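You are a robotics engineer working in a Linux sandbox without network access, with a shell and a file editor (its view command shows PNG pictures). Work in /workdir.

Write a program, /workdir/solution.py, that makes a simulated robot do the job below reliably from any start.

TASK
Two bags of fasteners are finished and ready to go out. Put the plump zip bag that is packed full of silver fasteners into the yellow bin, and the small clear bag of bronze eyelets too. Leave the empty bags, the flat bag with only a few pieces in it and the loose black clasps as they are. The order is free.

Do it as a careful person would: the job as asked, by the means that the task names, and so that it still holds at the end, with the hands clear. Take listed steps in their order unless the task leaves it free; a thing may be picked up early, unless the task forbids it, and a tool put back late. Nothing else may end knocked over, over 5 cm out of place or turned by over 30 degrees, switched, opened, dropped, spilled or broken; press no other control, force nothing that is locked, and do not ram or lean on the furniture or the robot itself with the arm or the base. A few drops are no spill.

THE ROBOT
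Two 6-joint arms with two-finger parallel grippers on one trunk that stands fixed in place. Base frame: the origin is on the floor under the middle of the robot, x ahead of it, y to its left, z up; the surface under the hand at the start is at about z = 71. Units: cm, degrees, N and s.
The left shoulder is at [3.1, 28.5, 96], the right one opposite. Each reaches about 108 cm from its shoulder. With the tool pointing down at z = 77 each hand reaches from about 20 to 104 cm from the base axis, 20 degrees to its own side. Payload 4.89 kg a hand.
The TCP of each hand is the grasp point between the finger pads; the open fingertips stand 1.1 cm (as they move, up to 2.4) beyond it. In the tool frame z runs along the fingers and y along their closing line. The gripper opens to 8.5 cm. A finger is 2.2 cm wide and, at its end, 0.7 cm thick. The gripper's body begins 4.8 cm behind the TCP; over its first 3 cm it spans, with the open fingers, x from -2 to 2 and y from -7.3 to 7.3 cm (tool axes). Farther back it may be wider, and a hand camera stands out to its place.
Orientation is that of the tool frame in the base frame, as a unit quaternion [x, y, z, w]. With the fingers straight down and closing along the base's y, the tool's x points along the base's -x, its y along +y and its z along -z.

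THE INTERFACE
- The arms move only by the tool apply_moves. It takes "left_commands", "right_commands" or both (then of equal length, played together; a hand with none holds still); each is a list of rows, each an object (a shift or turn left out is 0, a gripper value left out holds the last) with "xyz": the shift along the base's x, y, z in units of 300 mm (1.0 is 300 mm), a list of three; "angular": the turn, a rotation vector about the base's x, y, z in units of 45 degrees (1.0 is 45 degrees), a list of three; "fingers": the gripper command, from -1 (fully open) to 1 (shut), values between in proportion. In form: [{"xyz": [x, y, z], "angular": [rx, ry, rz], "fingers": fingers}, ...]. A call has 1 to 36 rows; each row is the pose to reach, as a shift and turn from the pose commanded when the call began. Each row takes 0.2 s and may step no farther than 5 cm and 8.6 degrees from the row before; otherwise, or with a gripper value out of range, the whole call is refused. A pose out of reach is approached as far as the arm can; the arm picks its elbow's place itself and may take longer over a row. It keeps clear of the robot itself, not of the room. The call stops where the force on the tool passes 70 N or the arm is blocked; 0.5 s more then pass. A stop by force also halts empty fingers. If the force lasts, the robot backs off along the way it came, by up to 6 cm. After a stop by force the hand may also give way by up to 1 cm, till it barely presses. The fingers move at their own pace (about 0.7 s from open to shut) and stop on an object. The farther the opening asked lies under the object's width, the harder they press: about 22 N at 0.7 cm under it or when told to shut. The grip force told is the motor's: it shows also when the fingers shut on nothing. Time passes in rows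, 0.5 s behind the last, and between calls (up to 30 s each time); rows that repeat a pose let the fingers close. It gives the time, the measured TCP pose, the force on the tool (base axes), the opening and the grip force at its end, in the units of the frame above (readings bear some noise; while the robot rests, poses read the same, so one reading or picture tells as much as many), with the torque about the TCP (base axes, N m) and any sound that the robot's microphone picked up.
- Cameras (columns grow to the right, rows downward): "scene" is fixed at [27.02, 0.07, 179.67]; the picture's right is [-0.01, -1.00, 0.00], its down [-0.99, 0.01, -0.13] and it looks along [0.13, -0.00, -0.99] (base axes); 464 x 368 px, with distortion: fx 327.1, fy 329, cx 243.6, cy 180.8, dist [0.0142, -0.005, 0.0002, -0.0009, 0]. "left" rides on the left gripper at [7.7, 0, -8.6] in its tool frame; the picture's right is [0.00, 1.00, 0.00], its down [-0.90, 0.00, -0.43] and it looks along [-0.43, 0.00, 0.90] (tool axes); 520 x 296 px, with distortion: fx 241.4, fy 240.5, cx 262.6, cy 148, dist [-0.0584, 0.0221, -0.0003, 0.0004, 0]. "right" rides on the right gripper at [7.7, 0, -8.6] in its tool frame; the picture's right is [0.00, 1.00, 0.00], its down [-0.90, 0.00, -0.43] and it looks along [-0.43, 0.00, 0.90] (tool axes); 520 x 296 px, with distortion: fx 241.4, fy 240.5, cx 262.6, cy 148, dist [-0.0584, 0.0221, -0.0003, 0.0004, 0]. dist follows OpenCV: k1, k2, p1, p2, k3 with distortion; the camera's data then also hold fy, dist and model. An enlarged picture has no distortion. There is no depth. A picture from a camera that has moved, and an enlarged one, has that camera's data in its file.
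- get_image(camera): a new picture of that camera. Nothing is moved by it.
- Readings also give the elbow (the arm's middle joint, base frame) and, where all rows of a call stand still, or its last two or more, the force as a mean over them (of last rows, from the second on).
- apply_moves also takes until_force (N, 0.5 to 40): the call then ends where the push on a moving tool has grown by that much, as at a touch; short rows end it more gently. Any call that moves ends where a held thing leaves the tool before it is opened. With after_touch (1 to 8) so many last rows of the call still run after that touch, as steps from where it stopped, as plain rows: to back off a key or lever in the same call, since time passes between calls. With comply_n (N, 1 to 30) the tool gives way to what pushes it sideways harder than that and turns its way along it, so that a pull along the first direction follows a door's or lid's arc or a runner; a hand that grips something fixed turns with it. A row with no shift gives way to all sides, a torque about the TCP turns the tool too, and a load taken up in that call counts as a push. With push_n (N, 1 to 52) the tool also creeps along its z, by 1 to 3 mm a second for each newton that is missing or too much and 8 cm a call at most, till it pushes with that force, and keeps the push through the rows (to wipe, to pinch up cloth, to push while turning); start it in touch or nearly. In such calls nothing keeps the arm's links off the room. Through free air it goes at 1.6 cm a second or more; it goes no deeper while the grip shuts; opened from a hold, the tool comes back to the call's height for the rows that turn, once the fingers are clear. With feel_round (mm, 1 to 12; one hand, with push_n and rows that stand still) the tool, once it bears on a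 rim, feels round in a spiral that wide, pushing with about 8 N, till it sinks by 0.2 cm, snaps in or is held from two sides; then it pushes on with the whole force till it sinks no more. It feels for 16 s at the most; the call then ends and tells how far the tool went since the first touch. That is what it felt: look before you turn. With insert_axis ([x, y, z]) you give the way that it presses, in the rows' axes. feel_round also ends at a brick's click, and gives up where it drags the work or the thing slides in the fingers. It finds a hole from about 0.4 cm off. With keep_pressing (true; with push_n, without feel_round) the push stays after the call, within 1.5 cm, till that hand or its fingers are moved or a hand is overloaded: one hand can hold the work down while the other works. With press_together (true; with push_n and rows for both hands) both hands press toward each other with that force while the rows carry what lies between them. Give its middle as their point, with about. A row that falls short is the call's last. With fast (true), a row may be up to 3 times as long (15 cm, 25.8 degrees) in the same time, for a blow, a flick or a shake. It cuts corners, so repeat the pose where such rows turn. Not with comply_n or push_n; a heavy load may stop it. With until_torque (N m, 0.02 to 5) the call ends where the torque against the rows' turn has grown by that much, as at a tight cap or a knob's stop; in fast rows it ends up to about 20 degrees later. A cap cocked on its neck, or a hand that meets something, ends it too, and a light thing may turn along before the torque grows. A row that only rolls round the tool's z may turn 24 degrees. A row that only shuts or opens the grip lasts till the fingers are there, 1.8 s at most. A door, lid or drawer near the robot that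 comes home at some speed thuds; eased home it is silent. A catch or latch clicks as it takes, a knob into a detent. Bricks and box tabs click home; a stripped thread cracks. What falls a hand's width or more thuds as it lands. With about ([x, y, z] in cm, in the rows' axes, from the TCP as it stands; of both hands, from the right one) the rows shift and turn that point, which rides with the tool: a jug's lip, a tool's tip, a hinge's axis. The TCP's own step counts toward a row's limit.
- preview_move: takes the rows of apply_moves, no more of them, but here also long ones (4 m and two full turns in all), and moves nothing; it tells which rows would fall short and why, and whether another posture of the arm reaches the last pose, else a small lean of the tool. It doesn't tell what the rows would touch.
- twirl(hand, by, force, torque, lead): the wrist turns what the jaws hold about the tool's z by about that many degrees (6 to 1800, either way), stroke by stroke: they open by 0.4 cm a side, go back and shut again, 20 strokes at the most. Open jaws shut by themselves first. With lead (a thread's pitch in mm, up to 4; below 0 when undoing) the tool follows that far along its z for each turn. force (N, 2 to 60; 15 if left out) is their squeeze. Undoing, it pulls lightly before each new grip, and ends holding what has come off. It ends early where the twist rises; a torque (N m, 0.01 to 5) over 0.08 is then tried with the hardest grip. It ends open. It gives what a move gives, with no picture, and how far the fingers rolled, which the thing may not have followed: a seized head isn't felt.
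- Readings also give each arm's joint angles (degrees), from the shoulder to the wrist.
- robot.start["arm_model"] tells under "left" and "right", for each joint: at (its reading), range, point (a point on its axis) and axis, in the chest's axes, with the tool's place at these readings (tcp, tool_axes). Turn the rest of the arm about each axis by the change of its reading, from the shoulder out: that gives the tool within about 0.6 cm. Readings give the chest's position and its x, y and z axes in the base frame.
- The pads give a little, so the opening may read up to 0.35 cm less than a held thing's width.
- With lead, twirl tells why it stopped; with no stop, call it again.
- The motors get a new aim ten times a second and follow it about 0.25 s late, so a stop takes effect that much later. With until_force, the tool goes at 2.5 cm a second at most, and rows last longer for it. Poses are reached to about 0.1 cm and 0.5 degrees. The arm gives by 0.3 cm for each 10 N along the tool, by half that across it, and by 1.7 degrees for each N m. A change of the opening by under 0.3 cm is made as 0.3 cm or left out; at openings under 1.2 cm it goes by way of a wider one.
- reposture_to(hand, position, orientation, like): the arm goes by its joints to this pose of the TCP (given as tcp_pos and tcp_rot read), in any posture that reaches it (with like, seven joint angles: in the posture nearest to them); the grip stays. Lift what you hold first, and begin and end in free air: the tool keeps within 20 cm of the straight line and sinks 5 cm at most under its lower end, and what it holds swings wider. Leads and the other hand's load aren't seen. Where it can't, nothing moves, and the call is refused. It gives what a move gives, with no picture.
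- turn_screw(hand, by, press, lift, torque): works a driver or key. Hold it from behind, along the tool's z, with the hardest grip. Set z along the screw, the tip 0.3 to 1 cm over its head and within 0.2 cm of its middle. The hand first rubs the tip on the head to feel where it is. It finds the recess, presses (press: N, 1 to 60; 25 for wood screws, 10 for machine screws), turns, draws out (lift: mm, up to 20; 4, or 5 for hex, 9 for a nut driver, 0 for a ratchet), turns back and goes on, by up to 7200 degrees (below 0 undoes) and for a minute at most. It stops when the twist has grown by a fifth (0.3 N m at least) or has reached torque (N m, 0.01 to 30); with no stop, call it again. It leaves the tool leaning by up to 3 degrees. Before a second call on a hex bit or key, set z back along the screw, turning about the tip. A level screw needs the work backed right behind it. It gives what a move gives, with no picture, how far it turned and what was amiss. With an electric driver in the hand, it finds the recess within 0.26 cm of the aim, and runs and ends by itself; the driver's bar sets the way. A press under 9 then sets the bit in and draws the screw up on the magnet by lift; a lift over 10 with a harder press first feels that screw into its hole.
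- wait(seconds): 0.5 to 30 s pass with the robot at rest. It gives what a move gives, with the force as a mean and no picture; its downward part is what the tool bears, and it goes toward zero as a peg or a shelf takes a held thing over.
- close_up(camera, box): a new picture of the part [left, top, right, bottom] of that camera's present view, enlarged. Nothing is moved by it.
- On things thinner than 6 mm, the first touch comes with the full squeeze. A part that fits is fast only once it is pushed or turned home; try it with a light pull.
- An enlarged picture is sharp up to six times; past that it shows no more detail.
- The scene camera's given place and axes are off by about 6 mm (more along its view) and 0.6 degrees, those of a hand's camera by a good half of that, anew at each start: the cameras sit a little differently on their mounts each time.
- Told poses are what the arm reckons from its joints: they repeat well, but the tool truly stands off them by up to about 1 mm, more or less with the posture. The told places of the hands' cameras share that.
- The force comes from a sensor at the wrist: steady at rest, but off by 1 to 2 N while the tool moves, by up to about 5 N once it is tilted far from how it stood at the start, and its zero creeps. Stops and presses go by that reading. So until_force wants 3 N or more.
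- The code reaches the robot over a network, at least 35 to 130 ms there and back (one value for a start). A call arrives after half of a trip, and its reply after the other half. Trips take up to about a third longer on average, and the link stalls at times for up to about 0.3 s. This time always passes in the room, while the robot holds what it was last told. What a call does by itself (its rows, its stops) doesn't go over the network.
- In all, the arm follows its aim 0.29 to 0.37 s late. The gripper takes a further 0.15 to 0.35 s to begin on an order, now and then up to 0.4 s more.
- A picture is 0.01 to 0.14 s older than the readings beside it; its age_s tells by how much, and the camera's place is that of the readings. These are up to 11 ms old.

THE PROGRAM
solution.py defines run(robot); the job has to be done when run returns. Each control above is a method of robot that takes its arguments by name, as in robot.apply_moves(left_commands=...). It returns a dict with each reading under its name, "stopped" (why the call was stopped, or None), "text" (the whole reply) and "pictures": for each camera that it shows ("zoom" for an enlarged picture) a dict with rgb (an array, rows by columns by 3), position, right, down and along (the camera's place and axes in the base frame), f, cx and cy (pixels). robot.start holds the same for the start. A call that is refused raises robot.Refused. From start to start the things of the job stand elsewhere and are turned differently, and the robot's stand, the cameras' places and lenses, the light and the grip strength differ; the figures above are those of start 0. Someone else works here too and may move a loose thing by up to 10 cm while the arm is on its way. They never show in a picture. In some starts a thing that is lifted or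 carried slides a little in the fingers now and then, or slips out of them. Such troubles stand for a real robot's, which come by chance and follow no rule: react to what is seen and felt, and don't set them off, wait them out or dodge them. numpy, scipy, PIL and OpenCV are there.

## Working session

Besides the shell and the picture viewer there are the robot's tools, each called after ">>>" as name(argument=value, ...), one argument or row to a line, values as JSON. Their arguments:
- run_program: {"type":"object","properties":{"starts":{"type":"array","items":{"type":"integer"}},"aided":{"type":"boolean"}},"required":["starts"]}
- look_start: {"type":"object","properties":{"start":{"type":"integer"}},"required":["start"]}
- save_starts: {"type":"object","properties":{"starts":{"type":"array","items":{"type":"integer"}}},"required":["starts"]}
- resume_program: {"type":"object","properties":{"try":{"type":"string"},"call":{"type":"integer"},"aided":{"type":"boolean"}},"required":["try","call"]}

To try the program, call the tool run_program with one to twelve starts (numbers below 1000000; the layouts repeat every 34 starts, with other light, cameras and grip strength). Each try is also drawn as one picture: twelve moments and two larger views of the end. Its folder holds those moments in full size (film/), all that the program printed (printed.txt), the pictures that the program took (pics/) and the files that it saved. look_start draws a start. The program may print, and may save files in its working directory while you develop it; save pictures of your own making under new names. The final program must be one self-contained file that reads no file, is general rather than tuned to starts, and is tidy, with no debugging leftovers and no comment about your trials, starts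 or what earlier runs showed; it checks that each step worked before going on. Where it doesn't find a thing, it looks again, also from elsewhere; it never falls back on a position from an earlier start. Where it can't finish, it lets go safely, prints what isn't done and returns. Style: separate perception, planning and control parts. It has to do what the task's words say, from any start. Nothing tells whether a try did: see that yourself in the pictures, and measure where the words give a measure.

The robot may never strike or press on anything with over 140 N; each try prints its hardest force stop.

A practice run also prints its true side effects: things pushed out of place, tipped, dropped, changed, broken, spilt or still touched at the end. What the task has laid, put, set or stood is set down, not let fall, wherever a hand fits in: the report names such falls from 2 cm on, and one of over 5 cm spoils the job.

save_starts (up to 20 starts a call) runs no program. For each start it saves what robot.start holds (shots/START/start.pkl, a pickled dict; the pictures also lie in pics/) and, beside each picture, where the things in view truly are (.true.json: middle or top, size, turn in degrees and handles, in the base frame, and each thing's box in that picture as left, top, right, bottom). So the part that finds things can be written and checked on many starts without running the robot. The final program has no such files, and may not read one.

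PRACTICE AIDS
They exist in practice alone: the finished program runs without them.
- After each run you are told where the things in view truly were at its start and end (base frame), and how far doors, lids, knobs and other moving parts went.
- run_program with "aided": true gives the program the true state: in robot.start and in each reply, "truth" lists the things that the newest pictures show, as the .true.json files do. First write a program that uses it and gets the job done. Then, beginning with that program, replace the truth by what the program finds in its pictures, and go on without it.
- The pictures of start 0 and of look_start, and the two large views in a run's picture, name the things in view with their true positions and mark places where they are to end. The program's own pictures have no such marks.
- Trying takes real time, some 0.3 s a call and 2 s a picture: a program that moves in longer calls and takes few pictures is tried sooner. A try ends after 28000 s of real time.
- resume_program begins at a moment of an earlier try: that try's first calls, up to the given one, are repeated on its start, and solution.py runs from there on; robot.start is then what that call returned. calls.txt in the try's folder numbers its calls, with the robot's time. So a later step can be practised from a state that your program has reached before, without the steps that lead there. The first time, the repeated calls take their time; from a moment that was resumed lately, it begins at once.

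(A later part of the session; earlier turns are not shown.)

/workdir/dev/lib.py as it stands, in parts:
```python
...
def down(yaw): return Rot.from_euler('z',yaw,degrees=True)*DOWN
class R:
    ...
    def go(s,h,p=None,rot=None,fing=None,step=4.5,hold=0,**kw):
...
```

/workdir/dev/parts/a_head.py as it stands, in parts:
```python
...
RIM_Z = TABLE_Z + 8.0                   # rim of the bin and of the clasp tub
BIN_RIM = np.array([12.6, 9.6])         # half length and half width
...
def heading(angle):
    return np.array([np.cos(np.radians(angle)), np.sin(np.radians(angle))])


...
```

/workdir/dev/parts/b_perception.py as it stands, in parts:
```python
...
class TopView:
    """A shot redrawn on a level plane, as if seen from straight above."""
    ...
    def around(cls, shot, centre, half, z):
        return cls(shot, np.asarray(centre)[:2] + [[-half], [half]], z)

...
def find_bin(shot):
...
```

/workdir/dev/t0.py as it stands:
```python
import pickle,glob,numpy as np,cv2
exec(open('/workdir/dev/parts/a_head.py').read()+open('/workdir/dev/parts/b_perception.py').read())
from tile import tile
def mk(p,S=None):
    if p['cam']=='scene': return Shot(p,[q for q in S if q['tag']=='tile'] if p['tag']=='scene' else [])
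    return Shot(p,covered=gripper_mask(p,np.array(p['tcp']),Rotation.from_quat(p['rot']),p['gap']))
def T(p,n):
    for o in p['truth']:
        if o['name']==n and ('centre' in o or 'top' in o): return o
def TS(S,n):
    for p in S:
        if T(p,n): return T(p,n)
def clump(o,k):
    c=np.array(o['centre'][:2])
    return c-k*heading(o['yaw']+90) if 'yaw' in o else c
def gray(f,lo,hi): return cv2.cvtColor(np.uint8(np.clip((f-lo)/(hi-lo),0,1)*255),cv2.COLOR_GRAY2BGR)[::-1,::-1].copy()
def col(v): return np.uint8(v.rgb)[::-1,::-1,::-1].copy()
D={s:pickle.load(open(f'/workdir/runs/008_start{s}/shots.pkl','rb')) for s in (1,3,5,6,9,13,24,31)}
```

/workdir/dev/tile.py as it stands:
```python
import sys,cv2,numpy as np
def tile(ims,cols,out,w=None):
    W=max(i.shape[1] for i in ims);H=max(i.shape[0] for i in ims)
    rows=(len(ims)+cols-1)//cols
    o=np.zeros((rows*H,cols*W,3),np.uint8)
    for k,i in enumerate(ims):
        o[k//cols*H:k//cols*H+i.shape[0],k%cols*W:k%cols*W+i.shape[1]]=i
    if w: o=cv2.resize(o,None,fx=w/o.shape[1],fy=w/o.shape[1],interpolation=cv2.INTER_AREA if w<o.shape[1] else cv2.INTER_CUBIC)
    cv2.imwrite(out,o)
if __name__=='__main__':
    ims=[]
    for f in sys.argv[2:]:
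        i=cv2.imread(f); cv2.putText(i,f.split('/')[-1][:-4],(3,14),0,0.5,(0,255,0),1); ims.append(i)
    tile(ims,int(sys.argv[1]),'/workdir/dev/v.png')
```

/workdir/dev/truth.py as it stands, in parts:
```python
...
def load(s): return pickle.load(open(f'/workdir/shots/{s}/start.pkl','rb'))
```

```bash
cd /workdir; cut -c1-1500 runs/012_start7/notes.txt | sed "s/'ok', //g" | cut -c1-1500; grep -v '^{' runs/012_start18/notes.txt | sed -n 2p; cd dev; cat > v8.py <<'E'
from t0 import *
ims=[]
for s in (7,18):
    S=pickle.load(open(f'../runs/012_start{s}/shots.pkl','rb'))
    for p in S:
        if p['tag'] in('scene','bin'):
            sh=mk(p,S); b=find_bin(sh); o=TS(S,'dispatch bin'); tc=np.array(o.get('top',o.get('centre'))[:2]); print(b,tc,o['yaw'])
            v=TopView.around(sh,tc,20,RIM_Z); im=np.uint8(v.rgb)[...,::-1].copy(); im=cv2.resize(im,None,fx=2,fy=2)
            for c,y,colr in((b.centre,b.yaw,(0,0,255)),(tc,o['yaw']+90,(0,255,0))):
                P=[c+i*BIN_RIM[0]*heading(y)+j*BIN_RIM[1]*heading(y+90) for i,j in((1,1),(1,-1),(-1,-1),(-1,1))]
                cv2.polylines(im,[np.int32((np.array(P)-v.origin)[:,::-1]*12)],True,colr,1)
            r=int((18-v.origin[0])*12); cv2.line(im,(0,r),(480,r),(255,255,0),1)
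            ims.append(im[::-1,::-1])
    ims.append(p['rgb'][...,::-1])
tile(ims,4,'v.png',1600)
E
python3 v8.py
```

```text
{'left': {'at': [-0.03, -28.61, 0.0, 137.5, 108.93, 89.97, -0.04], 'range': [[-170.0, 170.0], [-95.0, 112.0], [0.0, 0.0], [2.0, 164.0], [-66.0, 273.0], [-170.0, 170.0], [-175.0, 175.0]], 'point': [[6.46, 43.28, -0.67], [6.47, 29.48, -0.46], [6.47, 29.48, -0.46], [-13.68, 43.12, 36.76], [23.33, 42.95, 23.86], [23.34, 30.25, 24.05], [33.29, 30.1, 14.0]], 'axis': [[-0.0054, -0.0149, -0.9999], [-0.0005, 0.9999, -0.0149], [0.0, 0.0, 0.0], [-0.0005, 0.9999, -0.0149], [0.0005, -0.9999, 0.0149], [1.0, 0.0004, -0.0049], [0.0049, 0.0154, 0.9999]], 'slides': [False, False, False, False, False, False, False], 'tcp': [33.22, 29.89, -0.2], 'tool_axes': [[-1.0, 0.0002, 0.0049], [0.0001, 0.9999, -0.0154], [-0.0049, -0.0154, -0.9999]]}, 'right': {'at': [0.0, -28.65, 0.0, 137.49, 108.85, 89.93, 0.0], 'range': [[-170.0, 170.0], [-95.0, 112.0], [0.0, 0.0], [2.0, 164.0], [-66.0, 273.0], [-170.0, 170.0], [-175.0, 175.0]], 'point': [[6.47, -40.71, 0.58], [6.47, -26.91, 0.38], [6.47, -26.91, 0.38], [-13.7, -39.46, 37.97], [23.33, -39.65, 25.12], [23.32, -26.95, 24.93], [33.27, -27.08, 14.87]], 'axis': [[0.0054, 0.0149, 0.9999], [-0.0001, 0.9999, -0.0149], [0.0, 0.0, 0.0], [-0.0001, 0.9999, -0.0149], [0.0001, -0.9999, 0.0149], [-1.0, 0.0, 0.0052], [-0.0052, -0.0136, -0.9999]], 'slides': [False, False, False, False, False, False, False], 'tcp': [33.2, -27.28, 0.67], 'tool_axes': [[-1.0, 0.0, 0.0052], [-0.0001, 0.9999, -0.0136], [-0.0052, -0.0136, -0.9999]]}}
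['stopped', 'text', 'clock', 'left_tcp_pos', 'left_tcp_rot', 'left_force', 'left_wrist_torque', 'left_finger_gap', 'left_grip_force', 'left_joint angles', 'left_elbow', 'right_tcp_pos', 'right_tcp_rot', 'right_force', 'right_wrist_torque', 'right_finger_gap', 'right_grip_force', 'right_joint angles', 'right_elbow', 'chest position', 'chest axes', 'truth', 'pictures', 'arm_model']
[-0.43, -1.29, 95.98][[1.0, -0.0003, 0.0054], [0.0002, 0.9999, 0.0149], [-0.0054, -0.0149, 0.9999]]
right at [34.02 24.06 92.05] az 56.157644676570385
  y21 yaw0 [': row 1 (row 1: the arm would meet the other arm; ']
  y21 yaw45 [': row 1, 2 (row 1: the arm would meet the other arm; ']
  y21 yaw90 [': row 1, 2 (row 1: the arm would meet the other arm; ']
  y21 yaw135 [": row 2 (row 2: the arm would meet the robot's body; "]
  y21 yaw180 ['ok']
  y21 yaw-45 [': row 1 (row 1: the arm would meet the other arm; ']
  y21 yaw-90 [': row 1, 2 (row 1: the arm would meet the other arm; ']
  y21 yaw-135 [": row 2 (row 2: the arm would meet the robot's body; "]
  y28 yaw0 [': row 1, 2 (row 1: the arm would meet the other arm; ']
  y28 yaw45 [': row 1, 2 (row 1: the arm would meet the other arm; ']
  y28 yaw90 [': row 1, 2 (row 1: the arm would meet the other arm; ']
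  y28 yaw135 [': row 1, 2 (row 1: the arm would meet the other arm; ']
  y28 yaw180 [': row 1, 2 (row 1: the arm would meet the other arm; ']
  y28 yaw-45 [': row 1, 2 (row 1: the arm would meet the other arm; ']
  y28 yaw-90 [': row 1, 2 (row 1: the arm would meet the other arm; ']
  y28 yaw-135 [': row 1, 2 (row 1: the arm would meet the other arm; ']
right hand would fall short: row 1, 2 (row 1: the arm would meet the other arm; short by 1.5 cm and 31.0 degrees; no clear posture reaches the last pose from here; it does with the tool turned by [11.0, 11.0, 0.0] degrees about the base axes)dict_keys(['stopped', 'text', 'right hand would fall short', 'truth', 'pictures'])0.8175523281097412
left at [33.99 23.93 92.  ] az -8.808488304953084
  y21 yaw0 [": row 2 (row 2: the arm would meet the robot's body; "]
  y21 yaw45 [": row 2 (row 2: the arm would meet the robot's body; "]
  y21 yaw90 [": row 2 (row 2: the arm would meet the robot's body; "]
  y21 yaw135 [": row 2 (row 2: the arm would meet the robot's body; "]
  y21 yaw180 [": row 2 (row 2: the arm would meet the robot's body; "]
  y21 yaw-45 [": row 2 (row 2: the arm would meet the robot's body; "]
  y21 yaw-90 [": row 2 (row 2: the arm would meet the robot's body; "]
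  y21 yaw-135 [": row 2 (row 2: the arm would meet the robot's body; "]
  y28 yaw0 [": row 2 (row 2: the arm would meet the robot's body; "]
  y28 yaw45 [": row 2 (row 2: the arm would meet the robot's body; "]
  y28 yaw90 [": row 2 (row 2: the arm would meet the robot's body; "]
  y28 yaw135 [": row 2 (row 2: the arm would meet the robot's body; "]
  y28 yaw180 [': row 1, 2 (row 1: joint 6 at its end (1 is at the shoulder); ']
  y28 yaw-45 [": row 2 (row 2: the arm would meet the robot's body; "]
  y28 yaw-90 [": row 2 (row 2: the arm would meet the robot's body; "]
  y28 yaw-135 [": row 2 (row 2: the arm would meet the robot's body; "]
left hand would fall short: row 2 (row 2: the arm would meet the robot's body; short by 7.1 cm and 0.0 degrees; no clear posture reaches the last pose from here; it does with the tool turned by [11.0, 11.0, 0.0] degrees about the base axes)dict_keys(['stopped', 'text', 'left hand would fall short', 'truth', 'pictures'])0.4451406002044678
[-0.53, -1.31, 96.0][[1.0, -0.0002, 0.0062], [0.0001, 0.9999, 0.0153], [-0.0062, -0.0153, 0.9999]]
Bin(centre=array([17.45833333, 29.04166667]), yaw=np.float64(42.6), quality=0.3161644751352117) [17.5 29.3] 133.0
Bin(centre=array([18.04166667, 33.35833333]), yaw=np.float64(133.5), quality=0.26822527786632916) [17.5 29.3] 133.0
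Bin(centre=array([17.6, 29. ]), yaw=np.float64(43.3), quality=0.24726262030837773) [17.5 29.3] 133.0
Bin(centre=array([20.14166667, 25.5       ]), yaw=np.float64(123.5), quality=0.3828451190654993) [19.8 25.5] 32.0
Bin(centre=array([19.64166667, 25.75      ]), yaw=np.float64(121.5), quality=0.3050845586233311) [19.8 25.5] 32.0
Bin(centre=array([20.25      , 25.51666667]), yaw=np.float64(122.0), quality=0.31822616318324665) [19.8 25.5] 32.0
```

View /workdir/dev/v.png

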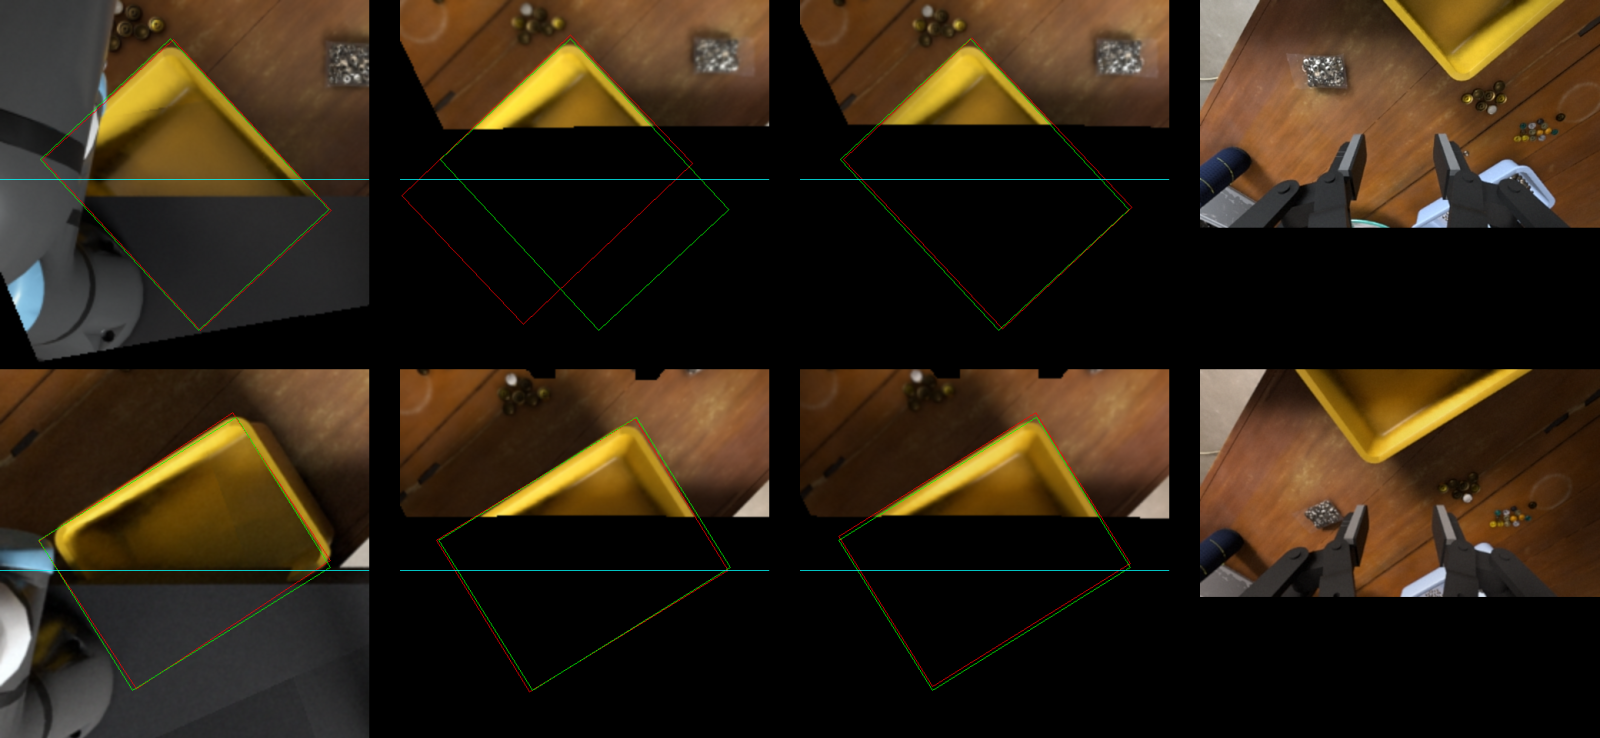

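View /workdir/runs/012_start7/film.png

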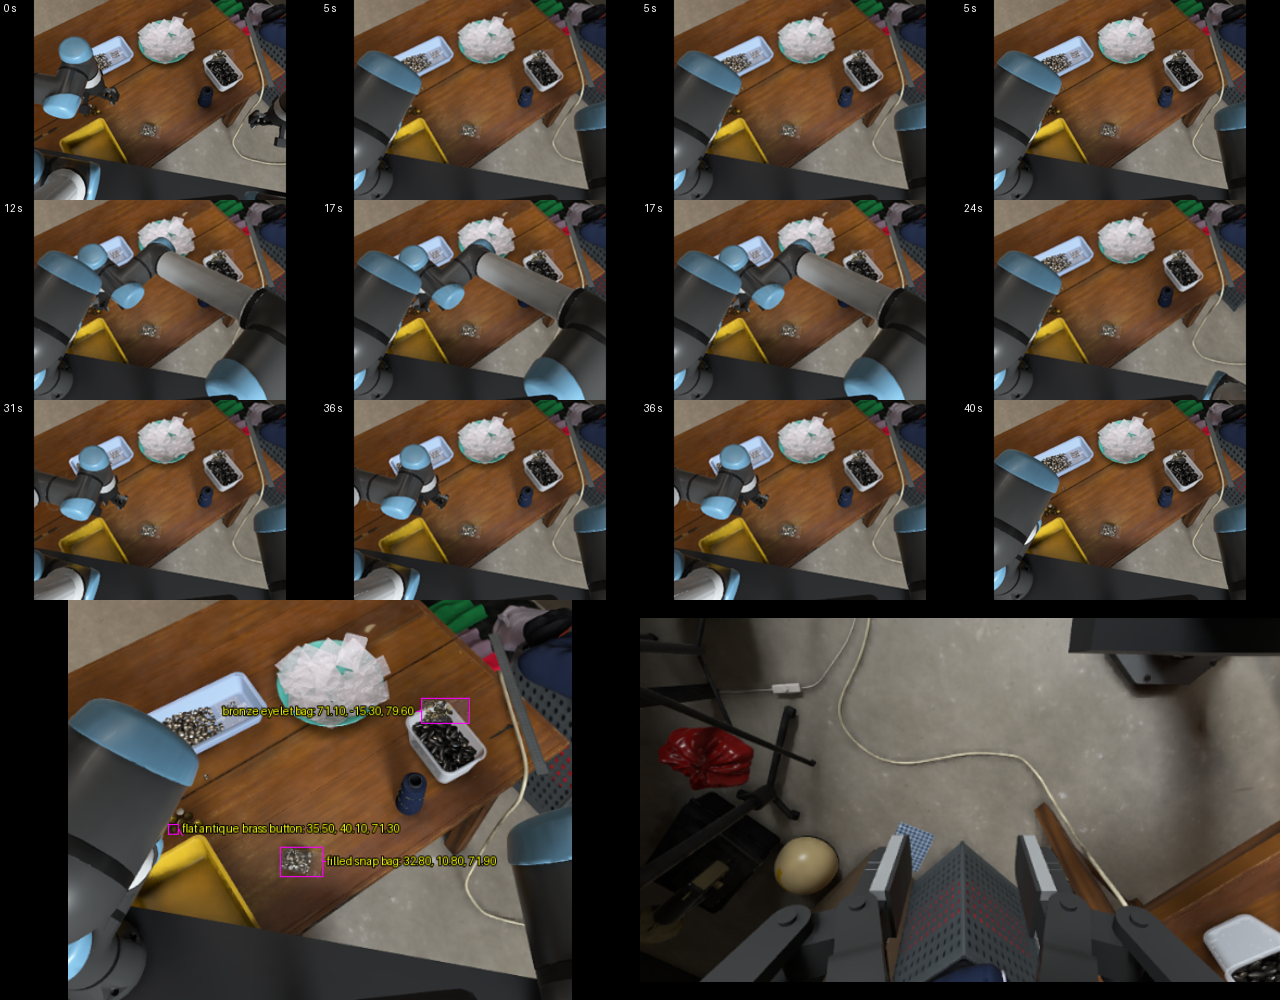

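```bash
cd /workdir/dev; cat > exp3.py <<'E'
def wrap(a): return (a+180)%360-180
def azim(h,p):
    b=np.array([6,42 if h=='left' else -42]); d=np.array(p[:2])-b
    return np.degrees(np.arctan2(d[1],d[0])+(1 if h=='left' else -1)*np.arcsin(min(1,13.5/np.linalg.norm(d))))
def run(robot):
    r=R(robot); out=[]
    for h,s in(('left',1),('right',-1)):
        r.go(h,[35,70*s,108],down(45*s))
        r.go(h,[35,70*s,108],Rot.from_euler('x',50*s,degrees=True)*down(-90*s+180*s))
        cv2.imwrite(f'room_{h}.png',robot.get_image(camera=h)['pictures'][h]['rgb'][...,::-1])
        r.go(h,[35,70*s,108],Rot.from_euler('x',100*s,degrees=True)*down(90*s))
        cv2.imwrite(f'room2_{h}.png',robot.get_image(camera=h)['pictures'][h]['rgb'][...,::-1])
        r.go(h,[35,70*s,108],down(45*s))
    r.go('left',[5,92,105],down(100)); out.append(r.st['text'])
    cv2.imwrite(f'room3_left.png',robot.get_image(camera='left')['pictures']['left']['rgb'][...,::-1])
    h='right'
    r.go(h,[45,-42,100])
    p0=np.array([36,22,92.]); y0=azim(h,p0)
    r.go(h,p0,down(90),fing=0.9); p0=np.array(r.st[h+'_tcp_pos'])
    cv2.imwrite(f'room3_scene.png',robot.get_image(camera='scene')['pictures']['scene']['rgb'][...,::-1])
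    for tilt in (0,20):
      for y in (22,29):
        for yaw in (0,60,90,135,180):
            L=[]
            for x in (27,25,23,21,19):
                rv=(Rot.from_euler('y',tilt,degrees=True)*down(yaw)*down(90).inv()).as_rotvec(degrees=True)
                rows=[dict(xyz=list((np.array([x,y,z])-p0)/30),angular=list(rv/45)) for z in (89,74)]
                q=robot.preview_move(**{h+'_commands':rows})
                if 'short' in q['text']: L.append(q['text'].split('short:')[1].replace('the arm would meet','')[:48]); break
                L.append(x)
            out.append(f't{tilt} y{y} yaw{yaw} {L}')
    open('notes.txt','w').write('\n'.join(out)+'\n')
E
cat lib.py exp3.py > ../solution.py
```

```text
(no output)
```

>>> run_program(
  starts=[7],
)

```text
start 7: the program ran to its end; ended at 41 s after 111 calls; force stops 0; side effects: none; picture: runs/013_start7/film.png
truly, at the start (base frame, cm): filled snap bag middle [32.8, 10.8, 71.9], turned 179.0 degrees; bronze eyelet bag middle [71.1, -15.3, 79.6], turned -170.0 degrees; bright brass button middle [37.7, 35.0, 71.3], turned -165.0 degrees; flat antique brass button middle [36.8, 36.7, 71.3], turned 135.0 degrees; dispatch bin middle [17.4, 29.2, 74.9], turned 132.0 degrees; dark-faced brass button middle [37.1, 38.6, 71.3], turned -145.0 degrees; dished antique brass button middle [39.1, 37.7, 71.3], turned 155.0 degrees; flat antique brass button middle [35.5, 40.1, 71.3], turned 175.0 degrees; pearl-faced button middle [39.7, 39.7, 71.3], turned -105.0 degrees; bright brass button middle [37.7, 40.8, 71.3], turned -125.0 degrees; stray snap socket middle [49.4, 36.6, 71.2], turned 135.0 degrees; navy thread cone middle [50.5, -10.3, 76.6], turned 135.0 degrees; small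 button middle [43.2, 46.3, 71.2], turned 135.0 degrees; small button middle [44.6, 46.8, 71.2], turned -132.0 degrees; small button middle [46.0, 46.0, 71.2], turned -101.0 degrees; small button middle [43.1, 48.0, 71.2], turned 166.0 degrees
truly, at the end (base frame, cm): filled snap bag middle [32.8, 10.8, 71.9], turned 179.0 degrees; dispatch bin top [17.6, 29.4, 71.3], turned 134.0 degrees; bronze eyelet bag middle [71.1, -15.3, 79.6], turned -170.0 degrees; bright brass button middle [37.7, 35.0, 71.3], turned -165.0 degrees; flat antique brass button middle [36.8, 36.7, 71.3], turned 135.0 degrees; dished antique brass button middle [39.1, 37.7, 71.3], turned 155.0 degrees; dark-faced brass button middle [37.1, 38.6, 71.3], turned -145.0 degrees; dispatch bin middle [17.6, 29.4, 74.9], turned 134.0 degrees; pearl-faced button middle [39.7, 39.7, 71.3], turned -105.0 degrees; flat antique brass button middle [35.5, 40.1, 71.3], turned 175.0 degrees; bright brass button middle [37.7, 40.8, 71.3], turned -125.0 degrees; stray snap socket middle [49.4, 36.6, 71.2], turned 135.0 degrees; small button middle [42.3, 49.3, 71.2], turned -163.0 degrees; small button middle [44.3, 51.4, 71.2], turned 54.0 degrees; brass cuff button middle [41.4, 52.8, 71.3], turned 135.0 degrees; snap tray middle [62.7, 40.0, 73.5], turned 132.0 degrees
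```

```bash
cd /workdir/runs/013_start7; grep -E '^t[0-9]|left_joint|left_elbow' notes.txt; python3 ../../dev/tile.py 3 room*.png
```

```text
left_joint angles: [-105.7, 3.1, 0.0, 102.2, 104.2, 89.8, -5.8]
left_elbow: [5.97, 44.39, 138.4]
t0 y22 yaw0 [27, 25, 23, 21, 19]
t0 y22 yaw60 [27, 25, 23, " row 2 (row 2:  the robot's body; short by 1.6 c"]
t0 y22 yaw90 [27, 25, 23, " row 2 (row 2:  the robot's body; short by 1.8 c"]
t0 y22 yaw135 [27, 25, 23, " row 2 (row 2:  the robot's body; short by 0.4 c"]
t0 y22 yaw180 [27, 25, 23, 21, 19]
t0 y29 yaw0 [27, 25, 23, 21, 19]
t0 y29 yaw60 [27, 25, 23, " row 2 (row 2:  the robot's body; short by 1.6 c"]
t0 y29 yaw90 [27, 25, 23, " row 2 (row 2:  the robot's body; short by 1.8 c"]
t0 y29 yaw135 [27, 25, 23, " row 2 (row 2:  the robot's body; short by 0.4 c"]
t0 y29 yaw180 [27, 25, 23, 21, 19]
t20 y22 yaw0 [27, 25, 23, 21, 19]
t20 y22 yaw60 [27, 25, 23, 21, " row 2 (row 2:  the robot's body; short by 0.4 c"]
t20 y22 yaw90 [27, 25, 23, 21, " row 2 (row 2:  the robot's body; short by 0.6 c"]
t20 y22 yaw135 [27, 25, 23, 21, 19]
t20 y22 yaw180 [27, 25, 23, 21, 19]
t20 y29 yaw0 [27, 25, 23, 21, 19]
t20 y29 yaw60 [27, 25, 23, 21, " row 2 (row 2:  the robot's body; short by 0.4 c"]
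t20 y29 yaw90 [27, 25, 23, 21, " row 2 (row 2:  the robot's body; short by 0.6 c"]
t20 y29 yaw135 [27, 25, 23, 21, 19]
t20 y29 yaw180 [27, 25, 23, 21, 19]
```

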